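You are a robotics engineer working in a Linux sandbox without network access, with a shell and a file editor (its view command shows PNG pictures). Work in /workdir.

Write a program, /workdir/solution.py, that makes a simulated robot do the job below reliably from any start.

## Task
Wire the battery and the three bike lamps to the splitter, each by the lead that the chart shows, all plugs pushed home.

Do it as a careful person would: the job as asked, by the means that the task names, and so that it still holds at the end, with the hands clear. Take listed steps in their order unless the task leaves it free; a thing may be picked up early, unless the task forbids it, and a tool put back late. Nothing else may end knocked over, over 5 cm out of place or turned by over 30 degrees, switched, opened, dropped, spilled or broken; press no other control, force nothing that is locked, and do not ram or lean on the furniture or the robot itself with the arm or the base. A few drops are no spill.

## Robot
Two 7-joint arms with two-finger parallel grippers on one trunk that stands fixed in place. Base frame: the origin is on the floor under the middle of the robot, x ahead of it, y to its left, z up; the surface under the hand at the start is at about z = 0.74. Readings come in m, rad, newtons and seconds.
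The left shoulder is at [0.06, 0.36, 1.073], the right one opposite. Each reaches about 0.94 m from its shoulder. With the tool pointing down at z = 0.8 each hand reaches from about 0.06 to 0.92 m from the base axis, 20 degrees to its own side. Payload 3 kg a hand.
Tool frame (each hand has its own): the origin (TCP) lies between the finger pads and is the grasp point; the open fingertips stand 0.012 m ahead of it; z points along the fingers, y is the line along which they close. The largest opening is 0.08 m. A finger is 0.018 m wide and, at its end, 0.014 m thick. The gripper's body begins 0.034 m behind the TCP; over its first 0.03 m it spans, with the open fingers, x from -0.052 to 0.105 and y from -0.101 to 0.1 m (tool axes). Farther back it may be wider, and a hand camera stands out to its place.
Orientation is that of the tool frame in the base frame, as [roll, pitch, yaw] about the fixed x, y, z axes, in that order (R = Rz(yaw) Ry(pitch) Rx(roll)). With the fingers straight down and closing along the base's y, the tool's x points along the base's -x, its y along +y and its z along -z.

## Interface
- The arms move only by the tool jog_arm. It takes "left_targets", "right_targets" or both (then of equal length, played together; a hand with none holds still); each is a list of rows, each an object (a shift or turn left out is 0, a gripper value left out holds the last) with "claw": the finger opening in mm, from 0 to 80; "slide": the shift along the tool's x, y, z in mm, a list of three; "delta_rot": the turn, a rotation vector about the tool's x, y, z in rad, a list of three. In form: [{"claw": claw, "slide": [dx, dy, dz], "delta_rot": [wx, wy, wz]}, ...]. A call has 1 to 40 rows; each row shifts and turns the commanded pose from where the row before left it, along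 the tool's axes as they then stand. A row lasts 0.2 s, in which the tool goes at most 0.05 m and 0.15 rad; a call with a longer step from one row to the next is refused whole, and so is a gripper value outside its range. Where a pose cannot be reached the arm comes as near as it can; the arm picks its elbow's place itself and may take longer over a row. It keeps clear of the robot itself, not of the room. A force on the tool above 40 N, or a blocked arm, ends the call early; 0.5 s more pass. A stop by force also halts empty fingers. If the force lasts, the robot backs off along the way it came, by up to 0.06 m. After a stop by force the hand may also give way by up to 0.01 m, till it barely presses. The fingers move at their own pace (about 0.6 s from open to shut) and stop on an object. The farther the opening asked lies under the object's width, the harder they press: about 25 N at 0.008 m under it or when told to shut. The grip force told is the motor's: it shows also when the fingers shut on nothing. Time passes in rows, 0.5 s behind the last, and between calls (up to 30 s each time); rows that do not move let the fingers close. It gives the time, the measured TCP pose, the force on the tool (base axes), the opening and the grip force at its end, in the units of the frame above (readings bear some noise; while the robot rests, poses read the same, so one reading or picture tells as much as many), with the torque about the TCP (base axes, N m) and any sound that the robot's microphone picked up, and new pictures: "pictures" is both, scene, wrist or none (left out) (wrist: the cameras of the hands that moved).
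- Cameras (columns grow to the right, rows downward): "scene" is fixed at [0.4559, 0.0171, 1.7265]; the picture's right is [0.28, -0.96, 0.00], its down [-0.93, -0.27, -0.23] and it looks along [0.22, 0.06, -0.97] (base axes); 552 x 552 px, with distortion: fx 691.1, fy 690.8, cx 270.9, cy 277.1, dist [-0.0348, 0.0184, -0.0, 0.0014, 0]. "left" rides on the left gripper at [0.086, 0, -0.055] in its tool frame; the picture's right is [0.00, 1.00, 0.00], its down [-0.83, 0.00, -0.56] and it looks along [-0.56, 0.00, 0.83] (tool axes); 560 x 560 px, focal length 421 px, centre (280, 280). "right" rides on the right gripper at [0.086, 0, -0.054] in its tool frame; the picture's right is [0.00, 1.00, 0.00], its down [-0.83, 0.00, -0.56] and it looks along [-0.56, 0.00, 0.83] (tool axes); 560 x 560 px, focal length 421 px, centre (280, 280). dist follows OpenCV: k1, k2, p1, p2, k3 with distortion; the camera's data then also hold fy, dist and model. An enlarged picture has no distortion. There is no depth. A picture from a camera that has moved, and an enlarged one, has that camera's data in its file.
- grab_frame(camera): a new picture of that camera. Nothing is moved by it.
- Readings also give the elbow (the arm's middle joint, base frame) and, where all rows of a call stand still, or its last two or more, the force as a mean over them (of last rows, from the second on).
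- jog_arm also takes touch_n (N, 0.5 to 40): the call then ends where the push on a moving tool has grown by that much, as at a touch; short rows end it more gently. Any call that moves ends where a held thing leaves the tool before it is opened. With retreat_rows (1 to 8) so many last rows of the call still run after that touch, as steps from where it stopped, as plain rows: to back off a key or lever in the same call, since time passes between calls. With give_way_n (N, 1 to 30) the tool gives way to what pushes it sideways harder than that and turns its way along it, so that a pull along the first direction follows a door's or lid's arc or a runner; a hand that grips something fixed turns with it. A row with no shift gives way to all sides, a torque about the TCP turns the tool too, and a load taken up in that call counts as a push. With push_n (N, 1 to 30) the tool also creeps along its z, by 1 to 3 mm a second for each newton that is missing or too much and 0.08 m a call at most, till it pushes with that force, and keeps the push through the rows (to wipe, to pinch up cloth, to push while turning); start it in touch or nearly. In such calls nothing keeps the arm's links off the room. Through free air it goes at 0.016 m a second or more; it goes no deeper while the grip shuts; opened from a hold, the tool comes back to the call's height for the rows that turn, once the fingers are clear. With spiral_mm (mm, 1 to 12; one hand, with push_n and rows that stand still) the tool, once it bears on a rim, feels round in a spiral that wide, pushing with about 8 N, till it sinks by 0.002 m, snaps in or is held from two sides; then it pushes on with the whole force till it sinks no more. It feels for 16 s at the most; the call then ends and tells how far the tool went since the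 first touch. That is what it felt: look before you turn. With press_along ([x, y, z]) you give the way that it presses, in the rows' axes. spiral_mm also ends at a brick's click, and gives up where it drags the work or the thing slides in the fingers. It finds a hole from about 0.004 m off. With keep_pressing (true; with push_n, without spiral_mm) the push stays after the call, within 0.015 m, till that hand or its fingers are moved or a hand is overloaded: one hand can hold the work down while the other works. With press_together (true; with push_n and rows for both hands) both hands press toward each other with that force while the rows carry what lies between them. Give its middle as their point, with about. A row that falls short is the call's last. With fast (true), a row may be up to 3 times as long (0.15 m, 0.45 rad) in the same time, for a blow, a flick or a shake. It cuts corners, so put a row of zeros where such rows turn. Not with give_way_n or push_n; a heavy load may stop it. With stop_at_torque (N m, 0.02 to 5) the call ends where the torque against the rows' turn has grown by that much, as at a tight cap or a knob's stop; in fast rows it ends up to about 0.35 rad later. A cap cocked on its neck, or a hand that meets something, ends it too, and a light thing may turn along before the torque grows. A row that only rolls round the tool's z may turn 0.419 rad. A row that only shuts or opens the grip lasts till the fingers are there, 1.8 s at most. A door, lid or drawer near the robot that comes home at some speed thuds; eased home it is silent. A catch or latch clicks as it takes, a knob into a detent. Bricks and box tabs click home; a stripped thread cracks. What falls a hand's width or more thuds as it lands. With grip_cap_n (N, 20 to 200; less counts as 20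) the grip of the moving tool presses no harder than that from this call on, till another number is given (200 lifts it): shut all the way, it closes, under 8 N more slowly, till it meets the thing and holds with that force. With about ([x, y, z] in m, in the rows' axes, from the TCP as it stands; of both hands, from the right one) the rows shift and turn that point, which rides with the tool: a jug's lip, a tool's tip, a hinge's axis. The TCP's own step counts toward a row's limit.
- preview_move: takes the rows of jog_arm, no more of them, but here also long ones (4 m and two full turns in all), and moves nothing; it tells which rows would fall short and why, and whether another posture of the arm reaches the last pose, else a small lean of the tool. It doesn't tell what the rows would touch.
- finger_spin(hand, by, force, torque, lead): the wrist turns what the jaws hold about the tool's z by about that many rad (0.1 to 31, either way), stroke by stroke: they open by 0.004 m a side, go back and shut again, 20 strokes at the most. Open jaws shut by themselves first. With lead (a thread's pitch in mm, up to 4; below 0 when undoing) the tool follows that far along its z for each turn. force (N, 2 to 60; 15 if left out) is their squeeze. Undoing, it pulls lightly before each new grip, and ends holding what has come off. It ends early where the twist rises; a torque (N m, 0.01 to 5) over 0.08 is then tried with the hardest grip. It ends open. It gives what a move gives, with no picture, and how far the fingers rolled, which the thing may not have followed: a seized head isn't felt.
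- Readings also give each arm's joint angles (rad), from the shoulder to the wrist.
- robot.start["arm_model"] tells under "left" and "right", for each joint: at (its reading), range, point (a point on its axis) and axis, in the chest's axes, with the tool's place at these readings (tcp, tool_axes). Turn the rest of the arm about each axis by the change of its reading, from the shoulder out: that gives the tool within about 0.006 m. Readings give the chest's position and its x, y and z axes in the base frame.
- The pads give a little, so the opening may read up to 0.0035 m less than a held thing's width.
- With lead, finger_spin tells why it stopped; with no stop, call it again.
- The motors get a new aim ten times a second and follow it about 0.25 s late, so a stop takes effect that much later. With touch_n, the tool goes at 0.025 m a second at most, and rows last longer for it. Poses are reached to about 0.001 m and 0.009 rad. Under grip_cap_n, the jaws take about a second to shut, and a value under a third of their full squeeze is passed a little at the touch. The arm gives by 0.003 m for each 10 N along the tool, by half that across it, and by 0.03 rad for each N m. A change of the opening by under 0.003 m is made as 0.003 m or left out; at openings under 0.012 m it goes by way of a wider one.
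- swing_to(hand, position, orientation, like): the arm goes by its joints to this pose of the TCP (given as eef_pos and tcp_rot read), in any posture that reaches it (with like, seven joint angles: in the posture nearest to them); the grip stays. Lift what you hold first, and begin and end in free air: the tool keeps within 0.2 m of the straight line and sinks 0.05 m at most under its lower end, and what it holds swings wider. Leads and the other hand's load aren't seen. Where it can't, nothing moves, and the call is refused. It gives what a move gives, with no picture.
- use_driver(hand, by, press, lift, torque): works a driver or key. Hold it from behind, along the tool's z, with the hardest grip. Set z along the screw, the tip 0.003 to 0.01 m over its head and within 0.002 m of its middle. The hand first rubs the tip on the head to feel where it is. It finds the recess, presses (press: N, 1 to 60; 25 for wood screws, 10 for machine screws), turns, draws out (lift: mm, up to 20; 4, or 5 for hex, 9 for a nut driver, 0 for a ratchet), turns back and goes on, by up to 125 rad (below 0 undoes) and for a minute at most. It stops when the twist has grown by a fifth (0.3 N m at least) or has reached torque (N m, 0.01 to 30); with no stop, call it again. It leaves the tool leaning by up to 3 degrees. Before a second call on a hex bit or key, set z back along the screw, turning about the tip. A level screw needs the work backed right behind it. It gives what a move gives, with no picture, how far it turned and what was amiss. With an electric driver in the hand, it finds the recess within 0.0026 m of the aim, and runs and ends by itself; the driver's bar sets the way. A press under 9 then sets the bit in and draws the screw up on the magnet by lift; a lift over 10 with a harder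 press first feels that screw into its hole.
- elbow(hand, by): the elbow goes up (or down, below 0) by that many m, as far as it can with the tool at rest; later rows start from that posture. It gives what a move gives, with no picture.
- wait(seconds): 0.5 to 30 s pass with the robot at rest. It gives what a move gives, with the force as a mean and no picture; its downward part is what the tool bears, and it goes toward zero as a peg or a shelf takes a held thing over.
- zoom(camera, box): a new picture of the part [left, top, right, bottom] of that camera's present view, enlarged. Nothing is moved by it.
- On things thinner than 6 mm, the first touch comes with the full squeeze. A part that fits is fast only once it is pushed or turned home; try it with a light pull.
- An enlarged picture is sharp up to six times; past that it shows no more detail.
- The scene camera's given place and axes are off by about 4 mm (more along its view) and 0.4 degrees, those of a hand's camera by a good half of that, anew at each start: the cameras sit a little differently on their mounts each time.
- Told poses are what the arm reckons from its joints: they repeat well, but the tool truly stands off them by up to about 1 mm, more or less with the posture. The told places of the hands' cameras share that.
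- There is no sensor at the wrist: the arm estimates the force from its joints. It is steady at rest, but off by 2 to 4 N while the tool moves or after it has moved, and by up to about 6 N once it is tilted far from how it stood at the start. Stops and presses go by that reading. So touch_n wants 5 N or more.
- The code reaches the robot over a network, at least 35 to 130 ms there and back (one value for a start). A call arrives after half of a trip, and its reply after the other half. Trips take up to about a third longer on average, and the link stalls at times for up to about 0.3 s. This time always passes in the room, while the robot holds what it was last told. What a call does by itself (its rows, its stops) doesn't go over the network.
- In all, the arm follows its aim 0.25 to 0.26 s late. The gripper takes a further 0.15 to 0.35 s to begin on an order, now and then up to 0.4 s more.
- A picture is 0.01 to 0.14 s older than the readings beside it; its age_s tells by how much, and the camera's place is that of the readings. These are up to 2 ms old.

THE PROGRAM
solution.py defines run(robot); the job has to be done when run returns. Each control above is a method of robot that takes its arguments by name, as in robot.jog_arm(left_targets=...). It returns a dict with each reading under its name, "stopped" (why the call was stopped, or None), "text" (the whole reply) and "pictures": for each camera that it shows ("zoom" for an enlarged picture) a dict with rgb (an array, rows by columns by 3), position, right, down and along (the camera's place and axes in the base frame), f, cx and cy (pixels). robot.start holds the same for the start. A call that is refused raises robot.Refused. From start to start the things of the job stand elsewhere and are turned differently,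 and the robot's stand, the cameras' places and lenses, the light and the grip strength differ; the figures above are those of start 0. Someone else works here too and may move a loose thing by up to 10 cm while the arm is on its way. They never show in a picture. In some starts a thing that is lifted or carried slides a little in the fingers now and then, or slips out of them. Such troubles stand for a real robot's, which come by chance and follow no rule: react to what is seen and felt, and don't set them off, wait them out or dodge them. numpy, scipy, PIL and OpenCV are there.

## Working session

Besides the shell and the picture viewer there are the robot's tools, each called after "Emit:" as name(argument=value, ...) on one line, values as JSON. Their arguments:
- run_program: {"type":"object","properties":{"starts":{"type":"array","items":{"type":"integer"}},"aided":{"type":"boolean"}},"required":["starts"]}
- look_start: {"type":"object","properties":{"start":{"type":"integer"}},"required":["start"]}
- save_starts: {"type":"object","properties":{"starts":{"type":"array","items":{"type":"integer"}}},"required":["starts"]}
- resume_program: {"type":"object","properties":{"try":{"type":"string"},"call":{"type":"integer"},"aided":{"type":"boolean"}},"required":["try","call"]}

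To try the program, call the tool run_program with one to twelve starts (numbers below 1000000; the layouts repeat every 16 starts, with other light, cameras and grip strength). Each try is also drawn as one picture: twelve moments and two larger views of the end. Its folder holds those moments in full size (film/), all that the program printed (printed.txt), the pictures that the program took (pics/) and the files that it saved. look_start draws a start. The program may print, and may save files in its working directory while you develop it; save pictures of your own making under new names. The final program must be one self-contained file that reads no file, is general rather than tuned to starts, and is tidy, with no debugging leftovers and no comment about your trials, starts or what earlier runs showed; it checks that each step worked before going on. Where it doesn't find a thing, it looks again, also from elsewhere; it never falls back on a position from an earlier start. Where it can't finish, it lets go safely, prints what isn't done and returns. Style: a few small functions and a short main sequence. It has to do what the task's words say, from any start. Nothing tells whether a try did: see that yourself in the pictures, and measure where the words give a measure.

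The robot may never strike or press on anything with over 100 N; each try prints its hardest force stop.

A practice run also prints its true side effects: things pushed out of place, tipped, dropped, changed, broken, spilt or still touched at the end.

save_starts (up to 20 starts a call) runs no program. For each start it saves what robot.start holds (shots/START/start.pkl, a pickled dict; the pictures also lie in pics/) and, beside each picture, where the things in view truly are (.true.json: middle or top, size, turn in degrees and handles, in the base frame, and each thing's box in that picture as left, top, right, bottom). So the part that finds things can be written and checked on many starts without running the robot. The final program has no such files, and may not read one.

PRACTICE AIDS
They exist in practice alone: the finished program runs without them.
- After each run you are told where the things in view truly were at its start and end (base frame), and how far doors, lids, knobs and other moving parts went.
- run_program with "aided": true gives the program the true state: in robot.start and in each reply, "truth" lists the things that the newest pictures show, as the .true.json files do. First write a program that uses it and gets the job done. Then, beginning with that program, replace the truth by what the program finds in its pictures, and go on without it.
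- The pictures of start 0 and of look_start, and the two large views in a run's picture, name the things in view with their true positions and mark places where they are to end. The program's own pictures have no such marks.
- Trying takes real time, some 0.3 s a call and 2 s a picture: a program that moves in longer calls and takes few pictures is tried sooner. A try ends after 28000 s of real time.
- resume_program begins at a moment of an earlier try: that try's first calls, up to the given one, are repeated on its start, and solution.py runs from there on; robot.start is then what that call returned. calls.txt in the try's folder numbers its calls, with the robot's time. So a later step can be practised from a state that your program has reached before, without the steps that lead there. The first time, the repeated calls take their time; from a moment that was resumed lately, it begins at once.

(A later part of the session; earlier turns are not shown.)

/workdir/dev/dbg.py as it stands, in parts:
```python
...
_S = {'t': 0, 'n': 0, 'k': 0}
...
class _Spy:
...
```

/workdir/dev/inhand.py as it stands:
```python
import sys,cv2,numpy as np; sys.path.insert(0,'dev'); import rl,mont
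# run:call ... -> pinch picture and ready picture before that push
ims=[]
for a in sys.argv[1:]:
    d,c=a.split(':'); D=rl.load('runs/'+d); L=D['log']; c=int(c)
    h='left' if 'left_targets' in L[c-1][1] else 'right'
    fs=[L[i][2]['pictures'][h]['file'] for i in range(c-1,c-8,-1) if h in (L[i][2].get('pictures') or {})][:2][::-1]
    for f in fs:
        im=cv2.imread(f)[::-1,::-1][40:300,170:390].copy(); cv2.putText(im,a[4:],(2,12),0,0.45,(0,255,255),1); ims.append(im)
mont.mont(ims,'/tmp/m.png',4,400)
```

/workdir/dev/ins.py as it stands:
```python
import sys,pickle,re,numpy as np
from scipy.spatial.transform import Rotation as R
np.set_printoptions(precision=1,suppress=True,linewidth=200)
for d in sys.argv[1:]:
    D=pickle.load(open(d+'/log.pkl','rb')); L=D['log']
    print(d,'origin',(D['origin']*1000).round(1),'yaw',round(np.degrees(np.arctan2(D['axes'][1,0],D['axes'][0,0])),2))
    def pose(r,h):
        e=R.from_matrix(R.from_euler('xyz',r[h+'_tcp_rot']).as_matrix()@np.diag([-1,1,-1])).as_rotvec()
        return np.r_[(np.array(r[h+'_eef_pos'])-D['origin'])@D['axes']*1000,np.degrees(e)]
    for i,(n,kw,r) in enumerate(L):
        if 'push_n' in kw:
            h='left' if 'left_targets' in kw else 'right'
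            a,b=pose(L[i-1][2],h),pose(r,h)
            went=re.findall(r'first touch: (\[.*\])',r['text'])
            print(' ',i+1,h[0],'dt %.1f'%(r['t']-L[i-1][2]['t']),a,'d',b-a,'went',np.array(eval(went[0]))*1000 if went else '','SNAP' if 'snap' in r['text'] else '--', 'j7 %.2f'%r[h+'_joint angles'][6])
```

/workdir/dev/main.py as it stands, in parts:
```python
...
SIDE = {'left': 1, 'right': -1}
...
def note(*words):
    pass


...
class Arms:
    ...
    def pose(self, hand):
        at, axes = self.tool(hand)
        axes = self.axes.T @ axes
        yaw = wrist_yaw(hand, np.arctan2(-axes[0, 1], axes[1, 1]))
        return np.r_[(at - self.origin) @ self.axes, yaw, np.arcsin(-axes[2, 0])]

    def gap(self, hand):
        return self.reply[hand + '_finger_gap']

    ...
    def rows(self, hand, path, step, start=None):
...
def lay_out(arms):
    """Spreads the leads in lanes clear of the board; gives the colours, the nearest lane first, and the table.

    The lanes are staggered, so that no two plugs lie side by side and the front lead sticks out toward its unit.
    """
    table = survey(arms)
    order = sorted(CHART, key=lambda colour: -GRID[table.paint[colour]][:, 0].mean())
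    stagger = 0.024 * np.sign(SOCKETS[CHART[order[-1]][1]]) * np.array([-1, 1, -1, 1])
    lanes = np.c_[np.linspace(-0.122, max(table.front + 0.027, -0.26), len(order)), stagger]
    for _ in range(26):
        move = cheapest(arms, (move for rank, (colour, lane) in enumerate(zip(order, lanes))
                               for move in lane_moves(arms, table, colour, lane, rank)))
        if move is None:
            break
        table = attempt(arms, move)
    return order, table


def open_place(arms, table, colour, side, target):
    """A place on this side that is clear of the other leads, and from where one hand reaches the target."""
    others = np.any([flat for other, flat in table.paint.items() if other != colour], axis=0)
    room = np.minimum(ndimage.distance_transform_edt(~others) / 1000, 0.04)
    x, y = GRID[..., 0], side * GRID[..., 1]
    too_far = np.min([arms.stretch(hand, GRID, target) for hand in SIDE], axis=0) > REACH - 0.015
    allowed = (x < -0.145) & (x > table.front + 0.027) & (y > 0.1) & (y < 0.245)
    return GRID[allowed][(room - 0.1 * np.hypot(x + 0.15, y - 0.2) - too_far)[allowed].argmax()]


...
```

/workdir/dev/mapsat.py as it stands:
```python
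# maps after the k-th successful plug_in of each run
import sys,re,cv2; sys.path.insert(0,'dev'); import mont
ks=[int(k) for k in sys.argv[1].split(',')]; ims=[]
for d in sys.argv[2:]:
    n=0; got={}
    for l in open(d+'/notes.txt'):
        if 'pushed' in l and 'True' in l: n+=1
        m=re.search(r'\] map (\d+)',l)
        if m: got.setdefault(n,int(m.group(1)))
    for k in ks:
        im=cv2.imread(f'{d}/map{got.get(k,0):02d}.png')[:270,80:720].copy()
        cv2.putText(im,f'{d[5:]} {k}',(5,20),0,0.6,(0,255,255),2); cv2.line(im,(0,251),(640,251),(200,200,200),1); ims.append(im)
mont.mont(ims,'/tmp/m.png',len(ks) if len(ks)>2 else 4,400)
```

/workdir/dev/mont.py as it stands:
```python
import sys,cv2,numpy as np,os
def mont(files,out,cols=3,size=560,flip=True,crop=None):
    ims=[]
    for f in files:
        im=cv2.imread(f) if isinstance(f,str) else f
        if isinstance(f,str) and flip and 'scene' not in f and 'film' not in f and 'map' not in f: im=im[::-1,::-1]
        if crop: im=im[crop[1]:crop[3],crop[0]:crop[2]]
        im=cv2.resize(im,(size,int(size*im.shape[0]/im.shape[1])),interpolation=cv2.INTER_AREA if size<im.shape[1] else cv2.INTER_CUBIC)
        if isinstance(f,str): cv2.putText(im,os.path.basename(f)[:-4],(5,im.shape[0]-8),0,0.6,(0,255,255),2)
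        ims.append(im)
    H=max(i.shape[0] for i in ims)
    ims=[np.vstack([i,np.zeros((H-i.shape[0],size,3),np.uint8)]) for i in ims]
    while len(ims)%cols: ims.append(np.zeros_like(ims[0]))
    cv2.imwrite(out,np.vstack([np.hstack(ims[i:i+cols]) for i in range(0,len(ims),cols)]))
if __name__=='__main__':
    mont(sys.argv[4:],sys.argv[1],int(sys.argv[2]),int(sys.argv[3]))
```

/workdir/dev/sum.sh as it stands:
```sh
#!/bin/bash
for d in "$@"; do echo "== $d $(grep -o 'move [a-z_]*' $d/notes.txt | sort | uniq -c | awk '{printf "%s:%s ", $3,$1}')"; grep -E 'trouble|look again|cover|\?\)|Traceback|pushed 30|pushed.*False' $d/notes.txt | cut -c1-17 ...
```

Emit:
run_program(starts=[20,25,29,30,31,16,17,18], aided=true)

```text
start 20: the program ran to its end; ended at 429 s after 169 calls; force stops 0; side effects: none; picture: runs/012_start20/film.png
truly, at the start (base frame, m): blue lead middle [0.683, -0.102, 0.743]; blue plug middle [0.695, 0.1, 0.746], turned -5.0 degrees; blue plug middle [0.678, -0.303, 0.746], turned 179.0 degrees; red lead middle [0.665, -0.033, 0.743]; red plug middle [0.687, 0.167, 0.746], turned -7.0 degrees; red plug middle [0.645, -0.234, 0.746], turned 174.0 degrees; white lead middle [0.581, -0.008, 0.743]; white plug middle [0.642, 0.184, 0.746], turned -16.0 degrees; white plug middle [0.522, -0.201, 0.746], turned 165.0 degrees; yellow lead middle [0.547, -0.11, 0.744]; yellow plug middle [0.565, 0.09, 0.746], turned -14.0 degrees; yellow plug middle [0.535, -0.312, 0.746], turned 172.0 degrees; pedal platform middle [0.727, 0.36, 0.81], turned -90.0 degrees; wiring chart middle [0.916, -0.136, 0.873], turned -86.0 degrees
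truly, at the end (base frame, m): blue lead middle [0.594, -0.16, 0.763]; blue plug middle [0.699, -0.127, 0.782], turned -90.0 degrees; blue plug middle [0.699, -0.203, 0.782], turned -90.0 degrees; red lead middle [0.604, 0.047, 0.76]; red plug middle [0.699, 0.142, 0.782], turned -90.0 degrees; red plug middle [0.699, -0.051, 0.782], turned -90.0 degrees; white lead middle [0.602, -0.186, 0.768]; white plug middle [0.699, -0.089, 0.782], turned -90.0 degrees; white plug middle [0.699, -0.282, 0.782], turned -90.0 degrees; yellow lead middle [0.595, 0.015, 0.763]; yellow plug middle [0.699, 0.058, 0.782], turned -90.0 degrees; yellow plug middle [0.699, -0.013, 0.782], turned -90.0 degrees; pedal platform middle [0.727, 0.36, 0.81], turned -90.0 degrees; wiring chart middle [0.916, -0.136, 0.873], turned -86.0 degrees
All eight plugs are home.

start 25: the program ran to its end; ended at 547 s after 214 calls; force stops 0; side effects: none; picture: runs/012_start25/film.png
truly, at the start (base frame, m): blue lead middle [0.584, -0.057, 0.743]; blue plug middle [0.566, 0.143, 0.747], turned 17.0 degrees; blue plug middle [0.581, -0.258, 0.746], turned -178.0 degrees; red lead middle [0.575, 0.049, 0.744]; red plug middle [0.583, 0.25, 0.746], turned 0.0 degrees; red plug middle [0.548, -0.15, 0.746], turned 166.0 degrees; white lead middle [0.495, -0.089, 0.743]; white plug middle [0.527, 0.11, 0.746], turned -15.0 degrees; white plug middle [0.478, -0.29, 0.746], turned 175.0 degrees; yellow lead middle [0.488, 0.03, 0.743]; yellow plug middle [0.52, 0.229, 0.747], turned -9.0 degrees; yellow plug middle [0.457, -0.17, 0.747], turned 171.0 degrees; pedal platform middle [0.627, 0.41, 0.81], turned -90.0 degrees; wiring chart middle [0.801, -0.035, 0.873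], turned -86.0 degrees; spindle nut middle [0.544, 0.44, 0.763], turned -90.0 degrees
truly, at the end (base frame, m): blue lead middle [0.495, -0.117, 0.764]; blue plug middle [0.599, -0.077, 0.782], turned 90.0 degrees; blue plug middle [0.599, -0.153, 0.782], turned 90.0 degrees; red lead middle [0.503, 0.093, 0.761]; red plug middle [0.599, 0.192, 0.782], turned -90.0 degrees; red plug middle [0.599, -0.001, 0.782], turned -90.0 degrees; white lead middle [0.501, -0.134, 0.771]; white plug middle [0.599, -0.039, 0.782], turned -90.0 degrees; white plug middle [0.599, -0.232, 0.782], turned -90.0 degrees; yellow lead middle [0.495, 0.064, 0.762]; yellow plug middle [0.599, 0.108, 0.782], turned -90.0 degrees; yellow plug middle [0.599, 0.037, 0.782], turned -90.0 degrees; pedal platform middle [0.627, 0.41, 0.81], turned -90.0 degrees; spindle nut middle [0.544, 0.44, 0.763], turned -90.0 degrees; wiring chart middle [0.801, -0.035, 0.873], turned -86.0 degrees
All eight plugs are home.

start 29: the program ran to its end; ended at 422 s after 173 calls; force stops 0; side effects: none; picture: runs/012_start29/film.png
truly, at the start (base frame, m): blue lead middle [0.642, -0.083, 0.743]; blue plug middle [0.635, 0.119, 0.746], turned 2.0 degrees; blue plug middle [0.65, -0.285, 0.746], turned -179.0 degrees; red lead middle [0.575, 0.017, 0.743]; red plug middle [0.576, 0.218, 0.746], turned 0.0 degrees; red plug middle [0.575, -0.185, 0.746], turned 180.0 degrees; white lead middle [0.555, -0.062, 0.743]; white plug middle [0.555, 0.14, 0.746], turned 0.0 degrees; white plug middle [0.556, -0.263, 0.746], turned -180.0 degrees; yellow lead middle [0.516, 0.043, 0.743]; yellow plug middle [0.534, 0.244, 0.746], turned -5.0 degrees; yellow plug middle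 [0.497, -0.158, 0.746], turned 175.0 degrees; pedal platform middle [0.677, 0.41, 0.81], turned -90.0 degrees; spindle nut middle [0.594, 0.44, 0.763], turned -90.0 degrees
truly, at the end (base frame, m): blue lead middle [0.544, -0.109, 0.762]; blue plug middle [0.649, -0.077, 0.782], turned -90.0 degrees; blue plug middle [0.649, -0.153, 0.782], turned -90.0 degrees; red lead middle [0.554, 0.097, 0.76]; red plug middle [0.649, 0.192, 0.782], turned -90.0 degrees; red plug middle [0.649, -0.001, 0.782], turned -90.0 degrees; white lead middle [0.552, -0.136, 0.769]; white plug middle [0.649, -0.039, 0.782], turned -90.0 degrees; white plug middle [0.649, -0.232, 0.782], turned -89.0 degrees; yellow lead middle [0.545, 0.065, 0.762]; yellow plug middle [0.649, 0.108, 0.782], turned -90.0 degrees; yellow plug middle [0.649, 0.037, 0.782], turned -90.0 degrees; pedal platform middle [0.677, 0.41, 0.81], turned -90.0 degrees; spindle nut middle [0.594, 0.44, 0.763], turned -90.0 degrees; wiring chart middle [0.882, 0.064, 0.873], turned -91.0 degrees
All eight plugs are home.

start 30: the program ran to its end; ended at 411 s after 165 calls; force stops 0; side effects: none; picture: runs/012_start30/film.png
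truly, at the start (base frame, m): blue lead middle [0.588, -0.06, 0.743]; blue plug middle [0.58, 0.142, 0.746], turned 2.0 degrees; blue plug middle [0.595, -0.262, 0.746], turned -178.0 degrees; red lead middle [0.547, 0.058, 0.743]; red plug middle [0.552, 0.26, 0.746], turned -1.0 degrees; red plug middle [0.544, -0.144, 0.746], turned 179.0 degrees; white lead middle [0.468, -0.07, 0.744]; white plug middle [0.499, 0.13, 0.746], turned -4.0 degrees; white plug middle [0.45, -0.269, 0.746], turned -179.0 degrees; yellow lead middle [0.489, -0.083, 0.743]; yellow plug middle [0.441, 0.112, 0.746], turned 9.0 degrees; yellow plug middle [0.525, -0.281, 0.746], turned -175.0 degrees; pedal platform middle [0.627, 0.41, 0.81], turned -90.0 degrees; wiring chart middle [0.808, -0.046, 0.873], turned -97.0 degrees
truly, at the end (base frame, m): blue lead middle [0.494, -0.109, 0.762]; blue plug middle [0.599, -0.077, 0.782], turned -90.0 degrees; blue plug middle [0.599, -0.153, 0.782], turned -90.0 degrees; red lead middle [0.503, 0.095, 0.76]; red plug middle [0.599, 0.192, 0.782], turned -90.0 degrees; red plug middle [0.599, -0.001, 0.782], turned -90.0 degrees; white lead middle [0.502, -0.136, 0.767]; white plug middle [0.599, -0.039, 0.782], turned -90.0 degrees; white plug middle [0.599, -0.232, 0.782], turned -90.0 degrees; yellow lead middle [0.495, 0.065, 0.762]; yellow plug middle [0.599, 0.108, 0.782], turned -90.0 degrees; yellow plug middle [0.599, 0.037, 0.782], turned -90.0 degrees; pedal platform middle [0.627, 0.41, 0.81], turned -90.0 degrees; spindle nut middle [0.544, 0.44, 0.763], turned -90.0 degrees; wiring chart middle [0.808, -0.046, 0.873], turned -97.0 degrees
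All eight plugs are home.

start 31: the program ran to its end; ended at 432 s after 165 calls; force stops 0; side effects: none; picture: runs/012_start31/film.png
truly, at the start (base frame, m): blue lead middle [0.602, -0.127, 0.743]; blue plug middle [0.605, 0.075, 0.746], turned -1.0 degrees; blue plug middle [0.598, -0.328, 0.746], turned 179.0 degrees; red lead middle [0.564, -0.015, 0.743]; red plug middle [0.56, 0.187, 0.746], turned 3.0 degrees; red plug middle [0.568, -0.217, 0.746], turned -179.0 degrees; white lead middle [0.542, -0.127, 0.743]; white plug middle [0.53, 0.074, 0.746], turned 10.0 degrees; white plug middle [0.537, -0.328, 0.746], turned 178.0 degrees; yellow lead middle [0.488, -0.112, 0.743]; yellow plug middle [0.507, 0.089, 0.746], turned -5.0 degrees; yellow plug middle [0.469, -0.313, 0.746], turned 175.0 degrees; pedal platform middle [0.677, 0.36, 0.81], turned -90.0 degrees; spindle nut middle [0.594, 0.39, 0.763], turned -90.0 degrees; wiring chart middle [0.844, -0.133, 0.873], turned -92.0 degrees; leaflet middle [0.885, 0.53, 0.873], turned -90.0 degrees
truly, at the end (base frame, m): blue lead middle [0.544, -0.16, 0.763]; blue plug middle [0.649, -0.127, 0.782], turned -90.0 degrees; blue plug middle [0.649, -0.203, 0.782], turned -90.0 degrees; red lead middle [0.554, 0.048, 0.761]; red plug middle [0.648, 0.143, 0.783], turned -91.0 degrees; red plug middle [0.649, -0.051, 0.782], turned -90.0 degrees; white lead middle [0.552, -0.186, 0.768]; white plug middle [0.649, -0.089, 0.782], turned -90.0 degrees; white plug middle [0.649, -0.282, 0.783], turned -89.0 degrees; yellow lead middle [0.545, 0.014, 0.762]; yellow plug middle [0.649, 0.058, 0.782], turned -90.0 degrees; yellow plug middle [0.649, -0.013, 0.783],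 turned -90.0 degrees; pedal platform middle [0.677, 0.36, 0.81], turned -90.0 degrees; wiring chart middle [0.844, -0.133, 0.873], turned -92.0 degrees
All eight plugs are home.

start 16: the program ran to its end; ended at 472 s after 183 calls; force stops 0; side effects: none; picture: runs/012_start16/film.png
truly, at the start (base frame, m): blue lead middle [0.719, 0.016, 0.743]; blue plug middle [0.731, 0.218, 0.746], turned -3.0 degrees; blue plug middle [0.708, -0.185, 0.746], turned 177.0 degrees; red lead middle [0.698, 0.173, 0.743]; red plug middle [0.704, 0.37, 0.746], turned -16.0 degrees; red plug middle [0.707, -0.026, 0.746], turned 175.0 degrees; white lead middle [0.677, 0.084, 0.744]; white plug middle [0.742, 0.272, 0.746], turned -31.0 degrees; white plug middle [0.659, -0.114, 0.746], turned -178.0 degrees; yellow lead middle [0.612, 0.077, 0.743]; yellow plug middle [0.611, 0.279, 0.746], turned 0.0 degrees; yellow plug middle [0.612, -0.125, 0.746], turned -180.0 degrees; pedal platform middle [0.777, 0.51, 0.81], turned -90.0 degrees; spindle nut middle [0.694, 0.54, 0.763], turned -90.0 degrees; wiring chart middle [0.948, 0.034, 0.873], turned -96.0 degrees; orange t-shirt middle [0.677, -0.528, 0.742], its own corners (two of the hem, then the upper outer ends) [[0.908, -0.695, 0.742], [0.908, -0.362, 0.742], [0.562, -0.276, 0.743], [0.562, -0.78, 0.743]], the middle of its top edge [0.474, -0.528, 0.742], 100% lying open
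truly, at the end (base frame, m): blue lead middle [0.644, -0.01, 0.762]; blue plug middle [0.749, 0.023, 0.782], turned -90.0 degrees; blue plug middle [0.749, -0.053, 0.782], turned -90.0 degrees; red lead middle [0.654, 0.195, 0.76]; red plug middle [0.749, 0.292, 0.782], turned -90.0 degrees; red plug middle [0.749, 0.099, 0.782], turned -90.0 degrees; white lead middle [0.652, -0.034, 0.767]; white plug middle [0.749, 0.061, 0.782], turned -91.0 degrees; white plug middle [0.749, -0.132, 0.782], turned -90.0 degrees; yellow lead middle [0.645, 0.164, 0.762]; yellow plug middle [0.749, 0.208, 0.782], turned -90.0 degrees; yellow plug middle [0.749, 0.137, 0.782], turned -90.0 degrees; pedal platform middle [0.777, 0.51, 0.81], turned -90.0 degrees; wiring chart middle [0.948, 0.034, 0.873], turned -96.0 degrees
All eight plugs are home.

start 17: the program ran to its end; ended at 481 s after 178 calls; force stops 0; side effects: none; picture: runs/012_start17/film.png
truly, at the start (base frame, m): blue lead middle [0.642, 0.003, 0.743]; blue plug middle [0.64, 0.205, 0.746], turned 0.0 degrees; blue plug middle [0.643, -0.199, 0.746], turned -180.0 degrees; red lead middle [0.597, 0.072, 0.743]; red plug middle [0.607, 0.273, 0.746], turned -2.0 degrees; red plug middle [0.59, -0.13, 0.746], turned 179.0 degrees; white lead middle [0.572, -0.029, 0.743]; white plug middle [0.547, 0.171, 0.746], turned 7.0 degrees; white plug middle [0.598, -0.229, 0.746], turned -172.0 degrees; yellow lead middle [0.477, 0.007, 0.743]; yellow plug middle [0.477, 0.209, 0.746], turned 0.0 degrees; yellow plug middle [0.476, -0.194, 0.746], turned 180.0 degrees; pedal platform middle [0.677, 0.46, 0.81], turned -90.0 degrees; spindle nut middle [0.594, 0.49, 0.763], turned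 -90.0 degrees; wiring chart middle [0.856, 0.087, 0.873], turned -88.0 degrees
truly, at the end (base frame, m): blue lead middle [0.544, -0.058, 0.762]; blue plug middle [0.649, -0.027, 0.782], turned -90.0 degrees; blue plug middle [0.649, -0.103, 0.782], turned -90.0 degrees; red lead middle [0.554, 0.147, 0.76]; red plug middle [0.649, 0.242, 0.782], turned -90.0 degrees; red plug middle [0.649, 0.049, 0.782], turned -90.0 degrees; white lead middle [0.552, -0.085, 0.767]; white plug middle [0.649, 0.011, 0.782], turned -90.0 degrees; white plug middle [0.649, -0.182, 0.782], turned -90.0 degrees; yellow lead middle [0.545, 0.115, 0.762]; yellow plug middle [0.649, 0.158, 0.782], turned -90.0 degrees; yellow plug middle [0.649, 0.087, 0.782], turned -90.0 degrees; pedal platform middle [0.677, 0.46, 0.81], turned -90.0 degrees; wiring chart middle [0.856, 0.087, 0.873], turned -88.0 degrees
All eight plugs are home.

start 18: the program ran to its end; ended at 468 s after 181 calls; force stops 0; side effects: none; picture: runs/012_start18/film.png
truly, at the start (base frame, m): blue lead middle [0.577, -0.023, 0.744]; blue plug middle [0.57, 0.179, 0.747], turned 1.0 degrees; blue plug middle [0.58, -0.225, 0.746], turned -179.0 degrees; red lead middle [0.563, 0.044, 0.743]; red plug middle [0.595, 0.243, 0.746], turned -8.0 degrees; red plug middle [0.535, -0.156, 0.746], turned 171.0 degrees; white lead middle [0.482, -0.076, 0.744]; white plug middle [0.442, 0.12, 0.746], turned 7.0 degrees; white plug middle [0.518, -0.274, 0.746], turned -170.0 degrees; yellow lead middle [0.496, 0.034, 0.743]; yellow plug middle [0.507, 0.235, 0.746], turned -5.0 degrees; yellow plug middle [0.473, -0.167, 0.746], turned 172.0 degrees; pedal platform middle [0.627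, 0.41, 0.81], turned -90.0 degrees; spindle nut middle [0.544, 0.44, 0.763], turned -90.0 degrees
truly, at the end (base frame, m): blue lead middle [0.494, -0.115, 0.764]; blue plug middle [0.599, -0.077, 0.782], turned 90.0 degrees; blue plug middle [0.599, -0.153, 0.782], turned -91.0 degrees; red lead middle [0.502, 0.095, 0.765]; red plug middle [0.599, 0.192, 0.782], turned 90.0 degrees; red plug middle [0.599, -0.001, 0.782], turned 90.0 degrees; white lead middle [0.501, -0.134, 0.772]; white plug middle [0.599, -0.039, 0.782], turned -90.0 degrees; white plug middle [0.599, -0.232, 0.782], turned -89.0 degrees; yellow lead middle [0.494, 0.066, 0.763]; yellow plug middle [0.599, 0.108, 0.782], turned -90.0 degrees; yellow plug middle [0.599, 0.037, 0.782], turned -90.0 degrees; pedal platform middle [0.627, 0.41, 0.81], turned -90.0 degrees; spindle nut middle [0.544, 0.44, 0.763], turned -90.0 degrees; wiring chart middle [0.831, 0.003, 0.873], turned -91.0 degrees
All eight plugs are home.
```

```bash
cd /workdir && cp dev/main.py dev/main_v3.py && bash dev/sum.sh runs/012_* | cut -c1-170; grep -h unwound runs/012_*/notes.txt | cut -c1-150 | head -5; python3 - <<'EOF'
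import re,glob,numpy as np
np.set_printoptions(precision=1,suppress=True,linewidth=200)
A=[];H=[]
for f in sorted(glob.glob('runs/012_*/notes.txt')):
    for l in open(f):
        v=lambda s:np.array(s.split(),float)
        m=re.search(r'expected \[(.*)\]',l)
        if m: e=v(m.group(1))
        m=re.search(r'ring .*\[(.*?)\] (\S+) held \[(.*?)\] (\S+)',l)
        if m: A.append(np.r_[v(m.group(1)),float(m.group(2)),v(m.group(3))-e,float(m.group(4))])
        m=re.search(r'hover \[(.*?)\] (\S+) (\S+)',l)
        if m: H.append(np.r_[v(m.group(1)),float(m.group(2)),float(m.group(3))])
A=np.array(A);H=np.array(H)
print('ring y,z,score, held dx,dy,dz,tilt\n',np.percentile(A,[0,5,50,95,100],axis=0).round(2))
print('hover\n',np.percentile(H,[0,5,50,95,100],axis=0).round(2))
EOF
python3 dev/ins.py runs/012_* | grep -o 'dt [0-9.]*' | awk '{print int($2)}' | sort -n | uniq -c | tr '\n' ';'
```

```text
== runs/012_start16 carry_cable:3 carry_plug:5 plug_in:8 rake:5 
== runs/012_start17 carry_cable:1 carry_plug:6 plug_in:8 rake:6 
[344s #124] pushed 24 [ 8.6  0.1 -1.   1.4 -9.5] False 
[353s #125] pushed 30 [ 17.8   0.2   0.3   3.3 -18.5] True it sank and bears again, or is held from
== runs/012_start18 carry_cable:2 carry_plug:6 plug_in:8 rake:4 
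[204s #80] look again
[206s #81] look again
[206s #81] map 10 r(-164,-237,-100) r(-126,176,?) y(-194,-180,-93) y(-195,225,90) b(-123,-175,-90) b(-121,229,92) w(-236,-224,-91) w(-234,180,98)
[206s #81] move carry_cable R c=0.27 r(-126,176,?) at(-148,-140,76) to(-159,176)
== runs/012_start20 carry_cable:3 carry_plug:4 plug_in:8 rake:4 
== runs/012_start25 carry_cable:2 carry_plug:8 plug_in:9 rake:4 
[374s #147] pushed 24 [  8.9  -0.5   1.6  18.3 -32.5] False  it sank and bears again, or is held fro
[380s #148] pushed 30 [  9.   -0.8   1.9  36.1 -48.5] False  it sank and bears again, or is held fro
[382s #149] trouble the red plug did not go into IN
== runs/012_start29 carry_cable:2 carry_plug:5 plug_in:8 rake:5 
== runs/012_start30 carry_cable:1 carry_plug:5 plug_in:8 rake:5 
== runs/012_start31 carry_cable:2 carry_plug:5 plug_in:8 rake:4 
[59s #25] trouble the fingers came down on something
[82s #34] unwound left [ 0.5 -0.  -0.1  2.2  0.1  1.2  0.4] [-125.1  179.7  285.1   -3.3 -264. ]
[58s #22] unwound left [ 0.5 -0.  -0.1  2.2  0.1  1.2  0.4] [-125.6  177.8  285.1   -2.4 -260. ]
[120s #47] unwound left [ 0.4 -0.  -0.   2.2  0.1  1.2  0.4] [-124.   181.1  285.3    3.4 -253. ]
ring y,z,score, held dx,dy,dz,tilt
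 [[-0.4 -1.   0.3 -0.9  0.  -1.1 -2.7]
 [ 0.  -0.6  0.4 -0.7  0.  -0.9 -1.4]
 [ 0.6  0.1  0.5  0.1  0.  -0.1 -0. ]
 [ 1.5  0.7  0.6  1.1  0.   0.2  2.2]
 [ 1.9  1.8  0.7  1.8  0.   0.9  3.7]]
hover
 [[-1.8 -4.2 -1.5  0.9]
 [-1.3 -1.9 -1.   0.9]
 [-0.3 -0.3 -0.1  0.9]
 [ 0.8  2.2  1.   1. ]
 [ 1.3  2.8  3.   1. ]]
      6 3;     43 4;      4 5;      2 6;      3 8;      3 9;      4 10;      1 11;      1 17;
```

```bash
cd /workdir && python3 dev/mapsat.py 1,3,5,7 runs/012_start{20,25,30,16,18}
```

```text
(no output)
```

View /tmp/m.png

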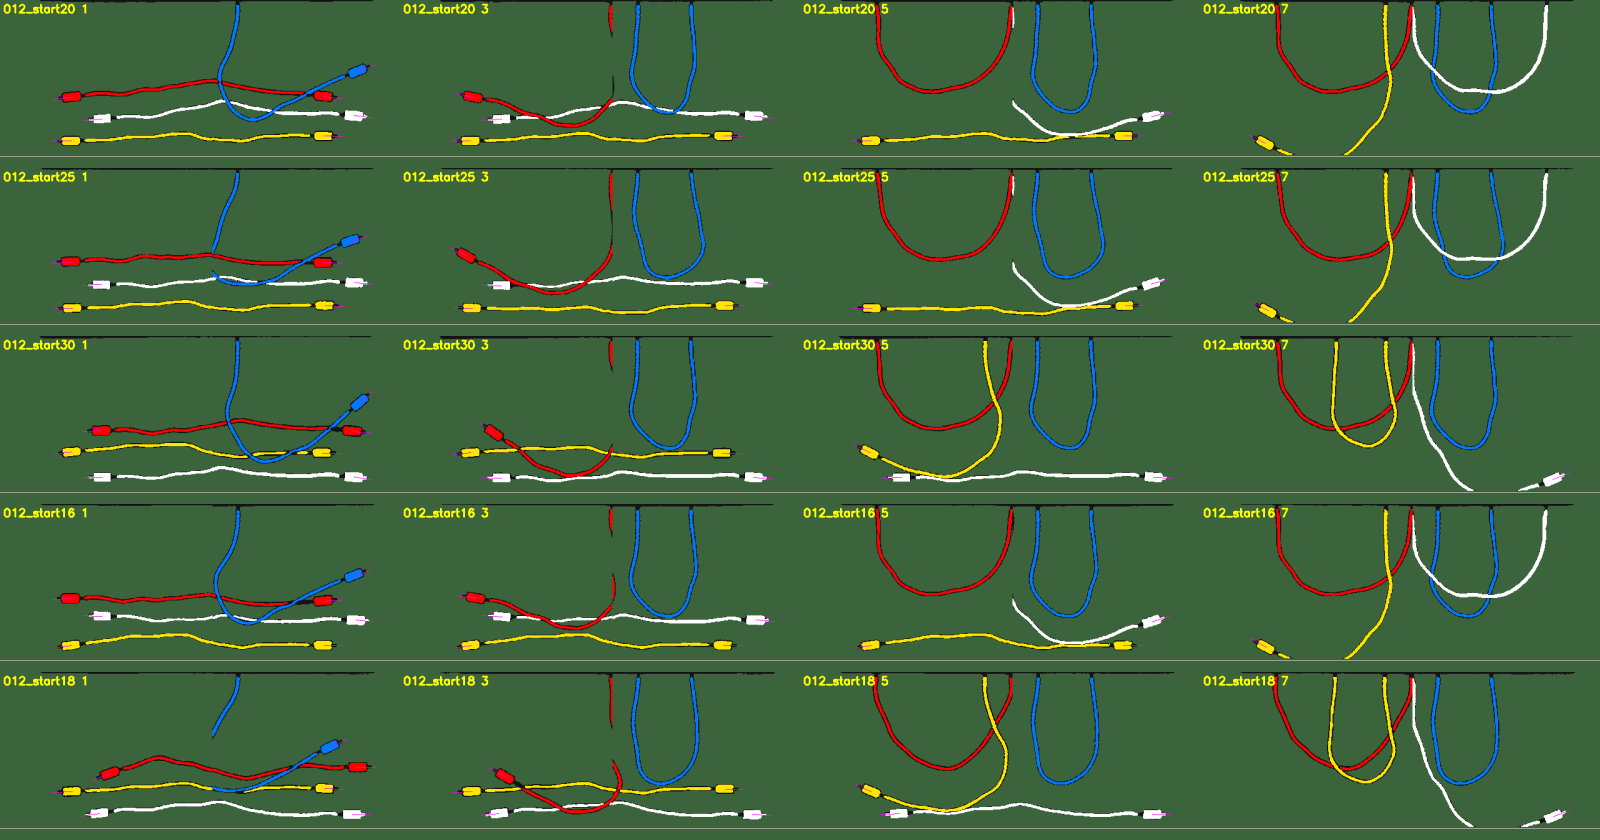

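```bash
cd /workdir && python3 - <<'EOF'
import re,glob,cv2,numpy as np
for d in sorted(glob.glob('runs/012_*')):
    n=0; got={}; last=None
    for l in open(d+'/notes.txt'):
        if 'pushed' in l and 'True' in l: n+=1
        m=re.search(r'\] map (\d+) ?(\w?)',l)
        if m: got[n]=int(m.group(1)); last=m.group(2) if n==6 else last
    col={'y':(0,230,255),'w':(255,255,255),'r':(0,0,255),'b':(255,120,0)}[last]; out=[]
    for k in (0,2,4,5,6):
        im=cv2.imread(f'{d}/map{got[k]:02d}.png'); m=(im==col).all(-1); out.append(-7-int(np.nonzero(m[:,260:560])[0].max()))
    print(d[5:],last,out)
EOF
grep -B9 -A12 "did not go" runs/012_start25/notes.txt | grep -vE "above|gap" | cut -c1-190; python3 dev/ins.py runs/012_start25 | sed -n 2,7p; grep -A22 "204s #80" runs/012_start18/notes.txt | grep -E "move|map" | cut -c1-190
```

```text
012_start16 y [-238, -239, -239, -239, -239]
012_start17 y [-238, -238, -238, -238, -240]
012_start18 w [-239, -239, -239, -239, -239]
012_start20 y [-235, -235, -235, -234, -235]
012_start25 y [-236, -240, -241, -243, -243]
012_start29 y [-232, -232, -233, -235, -233]
012_start30 w [-238, -240, -241, -241, -242]
012_start31 y [-252, -252, -252, -252, -252]
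[348s #140] map 16 r(-158,-178,-90) r(-157,226,93) y(-228,-180,-90) y(-231,224,90) w(-191,-227,-94) w(-194,177,91)
[348s #140] move plug_in R c=-0.04 r(-158,-178,-90) at(-158,-176,-90) to(0,19)
[353s #141] hover [-1.2 -0.4] 0.0037 0.9445
[364s #145] expected [-2.1  0.   7.2]
[364s #145] ring IN [ 1.  -0.2] 0.5074 held [-1.8  0.   7.3] -0.7182
[374s #147] pushed 24 [  8.9  -0.5   1.6  18.3 -32.5] False  it sank and bears again, or is held fro
[380s #148] pushed 30 [  9.   -0.8   1.9  36.1 -48.5] False  it sank and bears again, or is held fro
[382s #149] trouble the red plug did not go into IN
[393s #154] map 17 r(-148,14,13) r(-145,229,68) y(-227,-180,-90) y(-231,224,89) w(-191,-227,-94) w(-196,178,87)
[393s #154] move plug_in R c=-0.02 r(-148,14,13) at(-150,14,13) to(0,19)
[397s #155] hover [-0.2  0.9] 0.7395 0.9365
[406s #159] expected [-2.4  0.   7. ]
[406s #159] ring IN [ 0.7 -0.1] 0.5322 held [-3.  0.  7.] 0.5164
[411s #161] pushed 24 [ 13.4  -0.1  -0.5  -1.5 -26. ] True  it sank and bears again, or is held fro
[416s #164] map 18 r(-148,233,61) y(-227,-181,-90) y(-231,224,89) w(-191,-228,-93) w(-195,178,88)
[416s #164] move plug_in L c=-0.04 r(-148,233,61) at(-149,231,61) to(0,212)
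[420s #165] hover [-0.4  1.4] -0.1885 0.9297
  127 r dt 4.1 [-27.3 -56.1  49.5  -0.1   0.3   0.3] d [12.6 -0.4  0.4 -0.3  1.6 -0.1] went [7.5 0.1 0.3] SNAP j7 0.05
  137 r dt 4.0 [ -26.5 -131.2   50.    -0.3   -0.8    0.2] d [12.5 -1.2 -0.6 -0.2  1.4  0.3] went [ 7.1 -0.2  0.3] SNAP j7 0.04
  147 r dt 8.9 [-26.7  20.   50.1  -0.3   0.7   0.4] d [ 8.9 -0.5  1.5 -0.7  1.9  0.8] went [ 3.5 -0.3  2.1] -- j7 0.48
  148 r dt 6.2 [-17.8  19.5  51.6  -1.    2.6   1.1] d [ 0.1 -0.3  0.3 -0.6  0.9  1. ] went [ 0.1 -0.3  0.2] -- j7 0.47
  161 r dt 4.1 [-27.9  19.6  49.   -0.1  -0.3   0.1] d [13.3 -0.   0.2 -0.1  1.3 -0.1] went [7.  0.  0.2] SNAP j7 0.50
  171 l dt 4.8 [-27.4 212.6  48.1   0.1  -0.4   0.2] d [12.7 -0.   0.5  0.3  1.1 -0.2] went [6.9 0.1 0.4] SNAP j7 -0.02
[206s #81] map 10 r(-164,-237,-100) r(-126,176,?) y(-194,-180,-93) y(-195,225,90) b(-123,-175,-90) b(-121,229,92) w(-236,-224,-91) w(-234,180,98)
[206s #81] move carry_cable R c=0.27 r(-126,176,?) at(-148,-140,76) to(-159,176)
[233s #91] map 11 r(-180,-235,-103) r(-169,164,105) y(-194,-180,-93) y(-199,224,92) b(-122,-175,-92) b(-119,229,94) w(-235,-224,-90) w(-233,181,99)
[233s #91] move carry_plug R c=-0.08 r(-180,-235,-103) at(-179,-233,-103) to(-159,-231)
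[253s #100] map 12 r(-160,-232,-90) r(-170,164,109) y(-194,-180,-92) y(-199,224,93) b(-122,-175,-91) b(-119,229,94) w(-235,-224,-90) w(-233,181,97)
[253s #100] move plug_in L c=-0.04 b(-119,229,94) at(-119,227,94) to(0,-57)
[279s #110] map 13 r(-160,-232,-89) r(-170,164,110) y(-194,-180,-92) y(-198,224,92) b(-128,-188,-64) w(-235,-223,-90) w(-233,181,97)
[279s #110] move plug_in R c=-0.04 b(-128,-188,-64) at(-128,-186,-64) to(0,-133)
```

```bash
cd /workdir && python3 dev/inhand.py 012_start25:147 012_start17:124 && cp /tmp/m.png /tmp/a.png && python3 dev/mont.py /tmp/b.png 3 533 runs/012_start18/map{09,10,11}.png && python3 -c "
import cv2,numpy as np
a=cv2.imread('/tmp/a.png');b=cv2.imread('/tmp/b.png');cv2.imwrite('/tmp/m.png',np.vstack([a[:,:1599],b]))"
```

```text
(no output)
```

View /tmp/m.png

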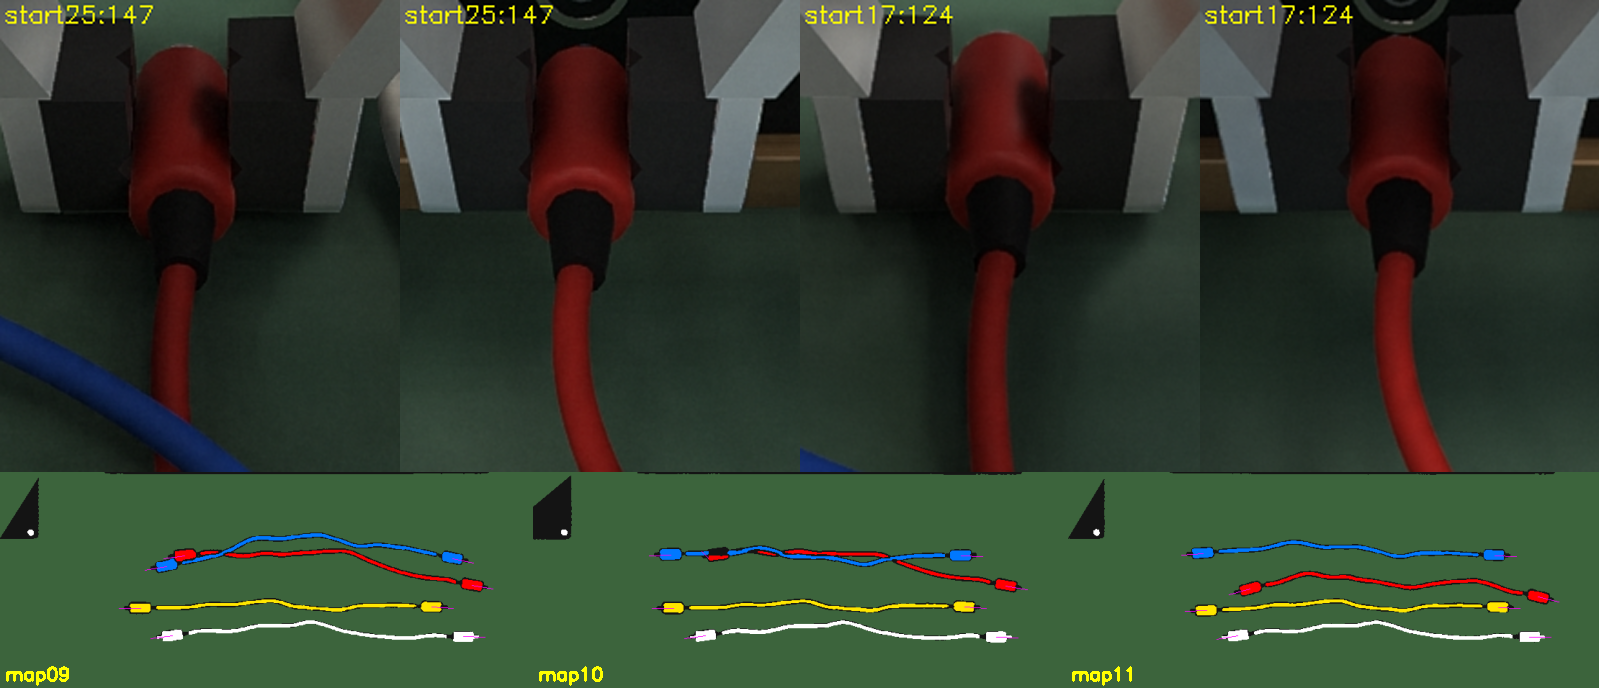

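```bash
cd /workdir && python3 - <<'EOF'
s=open('dev/main.py').read()
def rep(a,b,n=1):
    global s
    assert s.count(a)==n,(s.count(a),a)
    s=s.replace(a,b)
rep("np.linspace(-0.122, max(table.front + 0.027, -0.26), len(order))","np.linspace(-0.121, max(table.front + 0.034, -0.26), len(order))")
rep("(x > table.front + 0.027)","(x > table.front + 0.034)")
open('dev/main.py','w').write(s)
EOF
cat > dev/inject.py <<'EOF'

# ---- development: own faults, to exercise the recovery
_rng = np.random.default_rng()
_plain = _Spy.__getattr__
def _faulty(self, name):
    call = _plain(self, name)
    def wrapped(**kw):
        a = _S.get('arms')
        hs = [h for h in SIDE if h + '_targets' in kw]
        if name == 'jog_arm' and len(hs) == 1 and a.reply[hs[0] + '_grasp_force'] > 5 and a.gap(hs[0]) > 0.001:
            key = hs[0] + '_targets'; rows = kw[key]
            if len(rows) >= 8 and 'touch_n' not in kw and _rng.random() < 0.2:
                call(**{key: rows[:_rng.integers(3, len(rows))]})
                call(**{key: [{'claw': 22}]})
                r = dict(call(**{key: [{'claw': 0}]})); r['stopped'] = 'FAKE slip'
                a.reply = r; note('fake slip at', a.pose(hs[0]) * 1000)
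                return r
            if kw.get('push_n') == 24 and _rng.random() < 0.12:
                call(**{**kw, 'push_n': 9})
                note('fake half seat')
                return call(**{key: [{'claw': 20}]})
        return call(**kw)
    return wrapped
_Spy.__getattr__ = _faulty
EOF
cat dev/main.py dev/dbg.py dev/inject.py > solution.py; python3 -c "import ast;ast.parse(open('solution.py').read())"
```

```text
(no output)
```

Emit:
run_program(starts=[32,35,37,47], aided=true)

```text
start 32: the program ran to its end; ended at 598 s after 247 calls; force stops 0; side effects: none; picture: runs/013_start32/film.png
truly, at the start (base frame, m): blue lead middle [0.719, 0.017, 0.743]; blue plug middle [0.73, 0.218, 0.746], turned -3.0 degrees; blue plug middle [0.708, -0.185, 0.746], turned 177.0 degrees; red lead middle [0.698, 0.174, 0.743]; red plug middle [0.704, 0.37, 0.746], turned -16.0 degrees; red plug middle [0.707, -0.026, 0.746], turned 175.0 degrees; white lead middle [0.677, 0.084, 0.744]; white plug middle [0.742, 0.272, 0.746], turned -31.0 degrees; white plug middle [0.659, -0.114, 0.746], turned -178.0 degrees; yellow lead middle [0.612, 0.077, 0.743]; yellow plug middle [0.611, 0.279, 0.746], turned 0.0 degrees; yellow plug middle [0.612, -0.124, 0.746], turned -180.0 degrees; wiring chart middle [0.948, 0.034, 0.873], turned -96.0 degrees; pedal platform middle [0.777, 0.51, 0.81], turned -90.0 degrees; spindle nut middle [0.694, 0.54, 0.763], turned -90.0 degrees
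truly, at the end (base frame, m): blue lead middle [0.644, -0.009, 0.762]; blue plug middle [0.749, 0.023, 0.782], turned -90.0 degrees; blue plug middle [0.749, -0.053, 0.782], turned -90.0 degrees; red lead middle [0.653, 0.193, 0.761]; red plug middle [0.748, 0.292, 0.783], turned -88.0 degrees; red plug middle [0.749, 0.099, 0.782], turned -90.0 degrees; white lead middle [0.652, -0.035, 0.767]; white plug middle [0.749, 0.061, 0.782], turned -90.0 degrees; white plug middle [0.749, -0.132, 0.782], turned -90.0 degrees; yellow lead middle [0.645, 0.164, 0.763]; yellow plug middle [0.749, 0.208, 0.782], turned -90.0 degrees; yellow plug middle [0.749, 0.137, 0.782], turned -90.0 degrees; pedal platform middle [0.777, 0.51, 0.81], turned -90.0 degrees; wiring chart middle [0.948, 0.034, 0.873], turned -96.0 degrees
All eight plugs are home.

start 35: the program ran to its end; ended at 1037 s after 431 calls; force stops 0; side effects: none; picture: runs/013_start35/film.png
truly, at the start (base frame, m): blue lead middle [0.586, -0.015, 0.743]; blue plug middle [0.592, 0.187, 0.746], turned -2.0 degrees; blue plug middle [0.578, -0.217, 0.746], turned 178.0 degrees; red lead middle [0.548, 0.081, 0.744]; red plug middle [0.572, 0.281, 0.746], turned -1.0 degrees; red plug middle [0.526, -0.12, 0.746], turned 177.0 degrees; white lead middle [0.473, -0.035, 0.743]; white plug middle [0.508, 0.163, 0.746], turned -10.0 degrees; white plug middle [0.438, -0.234, 0.746], turned 170.0 degrees; yellow lead middle [0.551, 0.077, 0.743]; yellow plug middle [0.513, 0.274, 0.746], turned 1.0 degrees; yellow plug middle [0.595, -0.12, 0.747], turned -172.0 degrees; pedal platform middle [0.627, 0.46, 0.81], turned -90.0 degrees; wiring chart middle [0.806, 0.037, 0.873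], turned -94.0 degrees; spindle nut middle [0.544, 0.49, 0.763], turned -90.0 degrees; orange t-shirt middle [0.527, -0.578, 0.742], its own corners (two of the hem, then the upper outer ends) [[0.758, -0.745, 0.742], [0.758, -0.412, 0.742], [0.412, -0.326, 0.743], [0.412, -0.83, 0.743]], the middle of its top edge [0.324, -0.578, 0.742], 100% lying open
truly, at the end (base frame, m): blue lead middle [0.492, -0.064, 0.762]; blue plug middle [0.599, -0.027, 0.782], turned -89.0 degrees; blue plug middle [0.599, -0.103, 0.782], turned -87.0 degrees; red lead middle [0.381, -0.44, 0.759]; red plug middle [0.42, -0.387, 0.749], turned -109.0 degrees; white lead middle [0.501, -0.087, 0.768]; white plug middle [0.599, 0.011, 0.782], turned -90.0 degrees; white plug middle [0.598, -0.182, 0.782], turned -89.0 degrees; yellow lead middle [0.516, 0.155, 0.781]; yellow plug middle [0.599, 0.158, 0.782], turned 89.0 degrees; yellow plug middle [0.599, 0.087, 0.782], turned -90.0 degrees; pedal platform middle [0.627, 0.46, 0.81], turned -90.0 degrees; spindle nut middle [0.544, 0.49, 0.763], turned -90.0 degrees
Not plugged in: battery, IN

start 37: the program ran to its end; ended at 527 s after 209 calls; force stops 0; side effects: none; picture: runs/013_start37/film.png
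truly, at the start (base frame, m): blue lead middle [0.739, 0.109, 0.743]; blue plug middle [0.732, 0.311, 0.746], turned 2.0 degrees; blue plug middle [0.745, -0.092, 0.746], turned -178.0 degrees; red lead middle [0.708, 0.199, 0.743]; red plug middle [0.714, 0.401, 0.746], turned -1.0 degrees; red plug middle [0.704, -0.003, 0.746], turned 179.0 degrees; white lead middle [0.626, 0.017, 0.743]; white plug middle [0.647, 0.218, 0.746], turned -6.0 degrees; white plug middle [0.605, -0.184, 0.746], turned 173.0 degrees; yellow lead middle [0.609, 0.126, 0.743]; yellow plug middle [0.623, 0.326, 0.746], turned -3.0 degrees; yellow plug middle [0.562, -0.069, 0.746], turned 156.0 degrees
truly, at the end (base frame, m): blue lead middle [0.644, -0.007, 0.762]; blue plug middle [0.749, 0.023, 0.782], turned -90.0 degrees; blue plug middle [0.749, -0.053, 0.782], turned -90.0 degrees; red lead middle [0.654, 0.195, 0.76]; red plug middle [0.749, 0.292, 0.782], turned -90.0 degrees; red plug middle [0.749, 0.099, 0.782], turned -89.0 degrees; white lead middle [0.652, -0.037, 0.767]; white plug middle [0.749, 0.061, 0.782], turned -90.0 degrees; white plug middle [0.749, -0.132, 0.782], turned -89.0 degrees; yellow lead middle [0.645, 0.164, 0.762]; yellow plug middle [0.749, 0.208, 0.782], turned -90.0 degrees; yellow plug middle [0.749, 0.137, 0.782], turned -90.0 degrees; pedal platform middle [0.777, 0.51, 0.81], turned -90.0 degrees; spindle nut middle [0.694, 0.54, 0.763], turned -90.0 degrees; wiring chart middle [0.971, 0.071, 0.873], turned -89.0 degrees
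All eight plugs are home.

start 47: the program ran to its end; ended at 418 s after 171 calls; force stops 0; side effects: none; picture: runs/013_start47/film.png
truly, at the start (base frame, m): blue lead middle [0.602, -0.127, 0.743]; blue plug middle [0.605, 0.075, 0.746], turned -1.0 degrees; blue plug middle [0.598, -0.328, 0.746], turned 179.0 degrees; red lead middle [0.564, -0.015, 0.743]; red plug middle [0.56, 0.187, 0.746], turned 3.0 degrees; red plug middle [0.568, -0.217, 0.746], turned -179.0 degrees; white lead middle [0.542, -0.127, 0.743]; white plug middle [0.53, 0.074, 0.746], turned 10.0 degrees; white plug middle [0.537, -0.328, 0.746], turned 178.0 degrees; yellow lead middle [0.488, -0.112, 0.743]; yellow plug middle [0.507, 0.089, 0.746], turned -5.0 degrees; yellow plug middle [0.469, -0.313, 0.746], turned 175.0 degrees; pedal platform middle [0.677, 0.36, 0.81], turned -90.0 degrees; spindle nut middle [0.594, 0.39, 0.763], turned -90.0 degrees; wiring chart middle [0.844, -0.133, 0.873], turned -92.0 degrees
truly, at the end (base frame, m): blue lead middle [0.544, -0.159, 0.764]; blue plug middle [0.649, -0.127, 0.783], turned -91.0 degrees; blue plug middle [0.649, -0.203, 0.782], turned -90.0 degrees; red lead middle [0.553, 0.046, 0.761]; red plug middle [0.649, 0.142, 0.782], turned -89.0 degrees; red plug middle [0.649, -0.051, 0.783], turned -90.0 degrees; white lead middle [0.552, -0.185, 0.769]; white plug middle [0.648, -0.089, 0.783], turned -91.0 degrees; white plug middle [0.649, -0.282, 0.783], turned -90.0 degrees; yellow lead middle [0.545, 0.014, 0.763]; yellow plug middle [0.649, 0.058, 0.782], turned -90.0 degrees; yellow plug middle [0.649, -0.013, 0.782], turned -90.0 degrees; pedal platform middle [0.677, 0.36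, 0.81], turned -90.0 degrees; wiring chart middle [0.844, -0.133, 0.873], turned -92.0 degrees; spindle nut middle [0.594, 0.39, 0.763], turned -90.0 degrees
All eight plugs are home.
```

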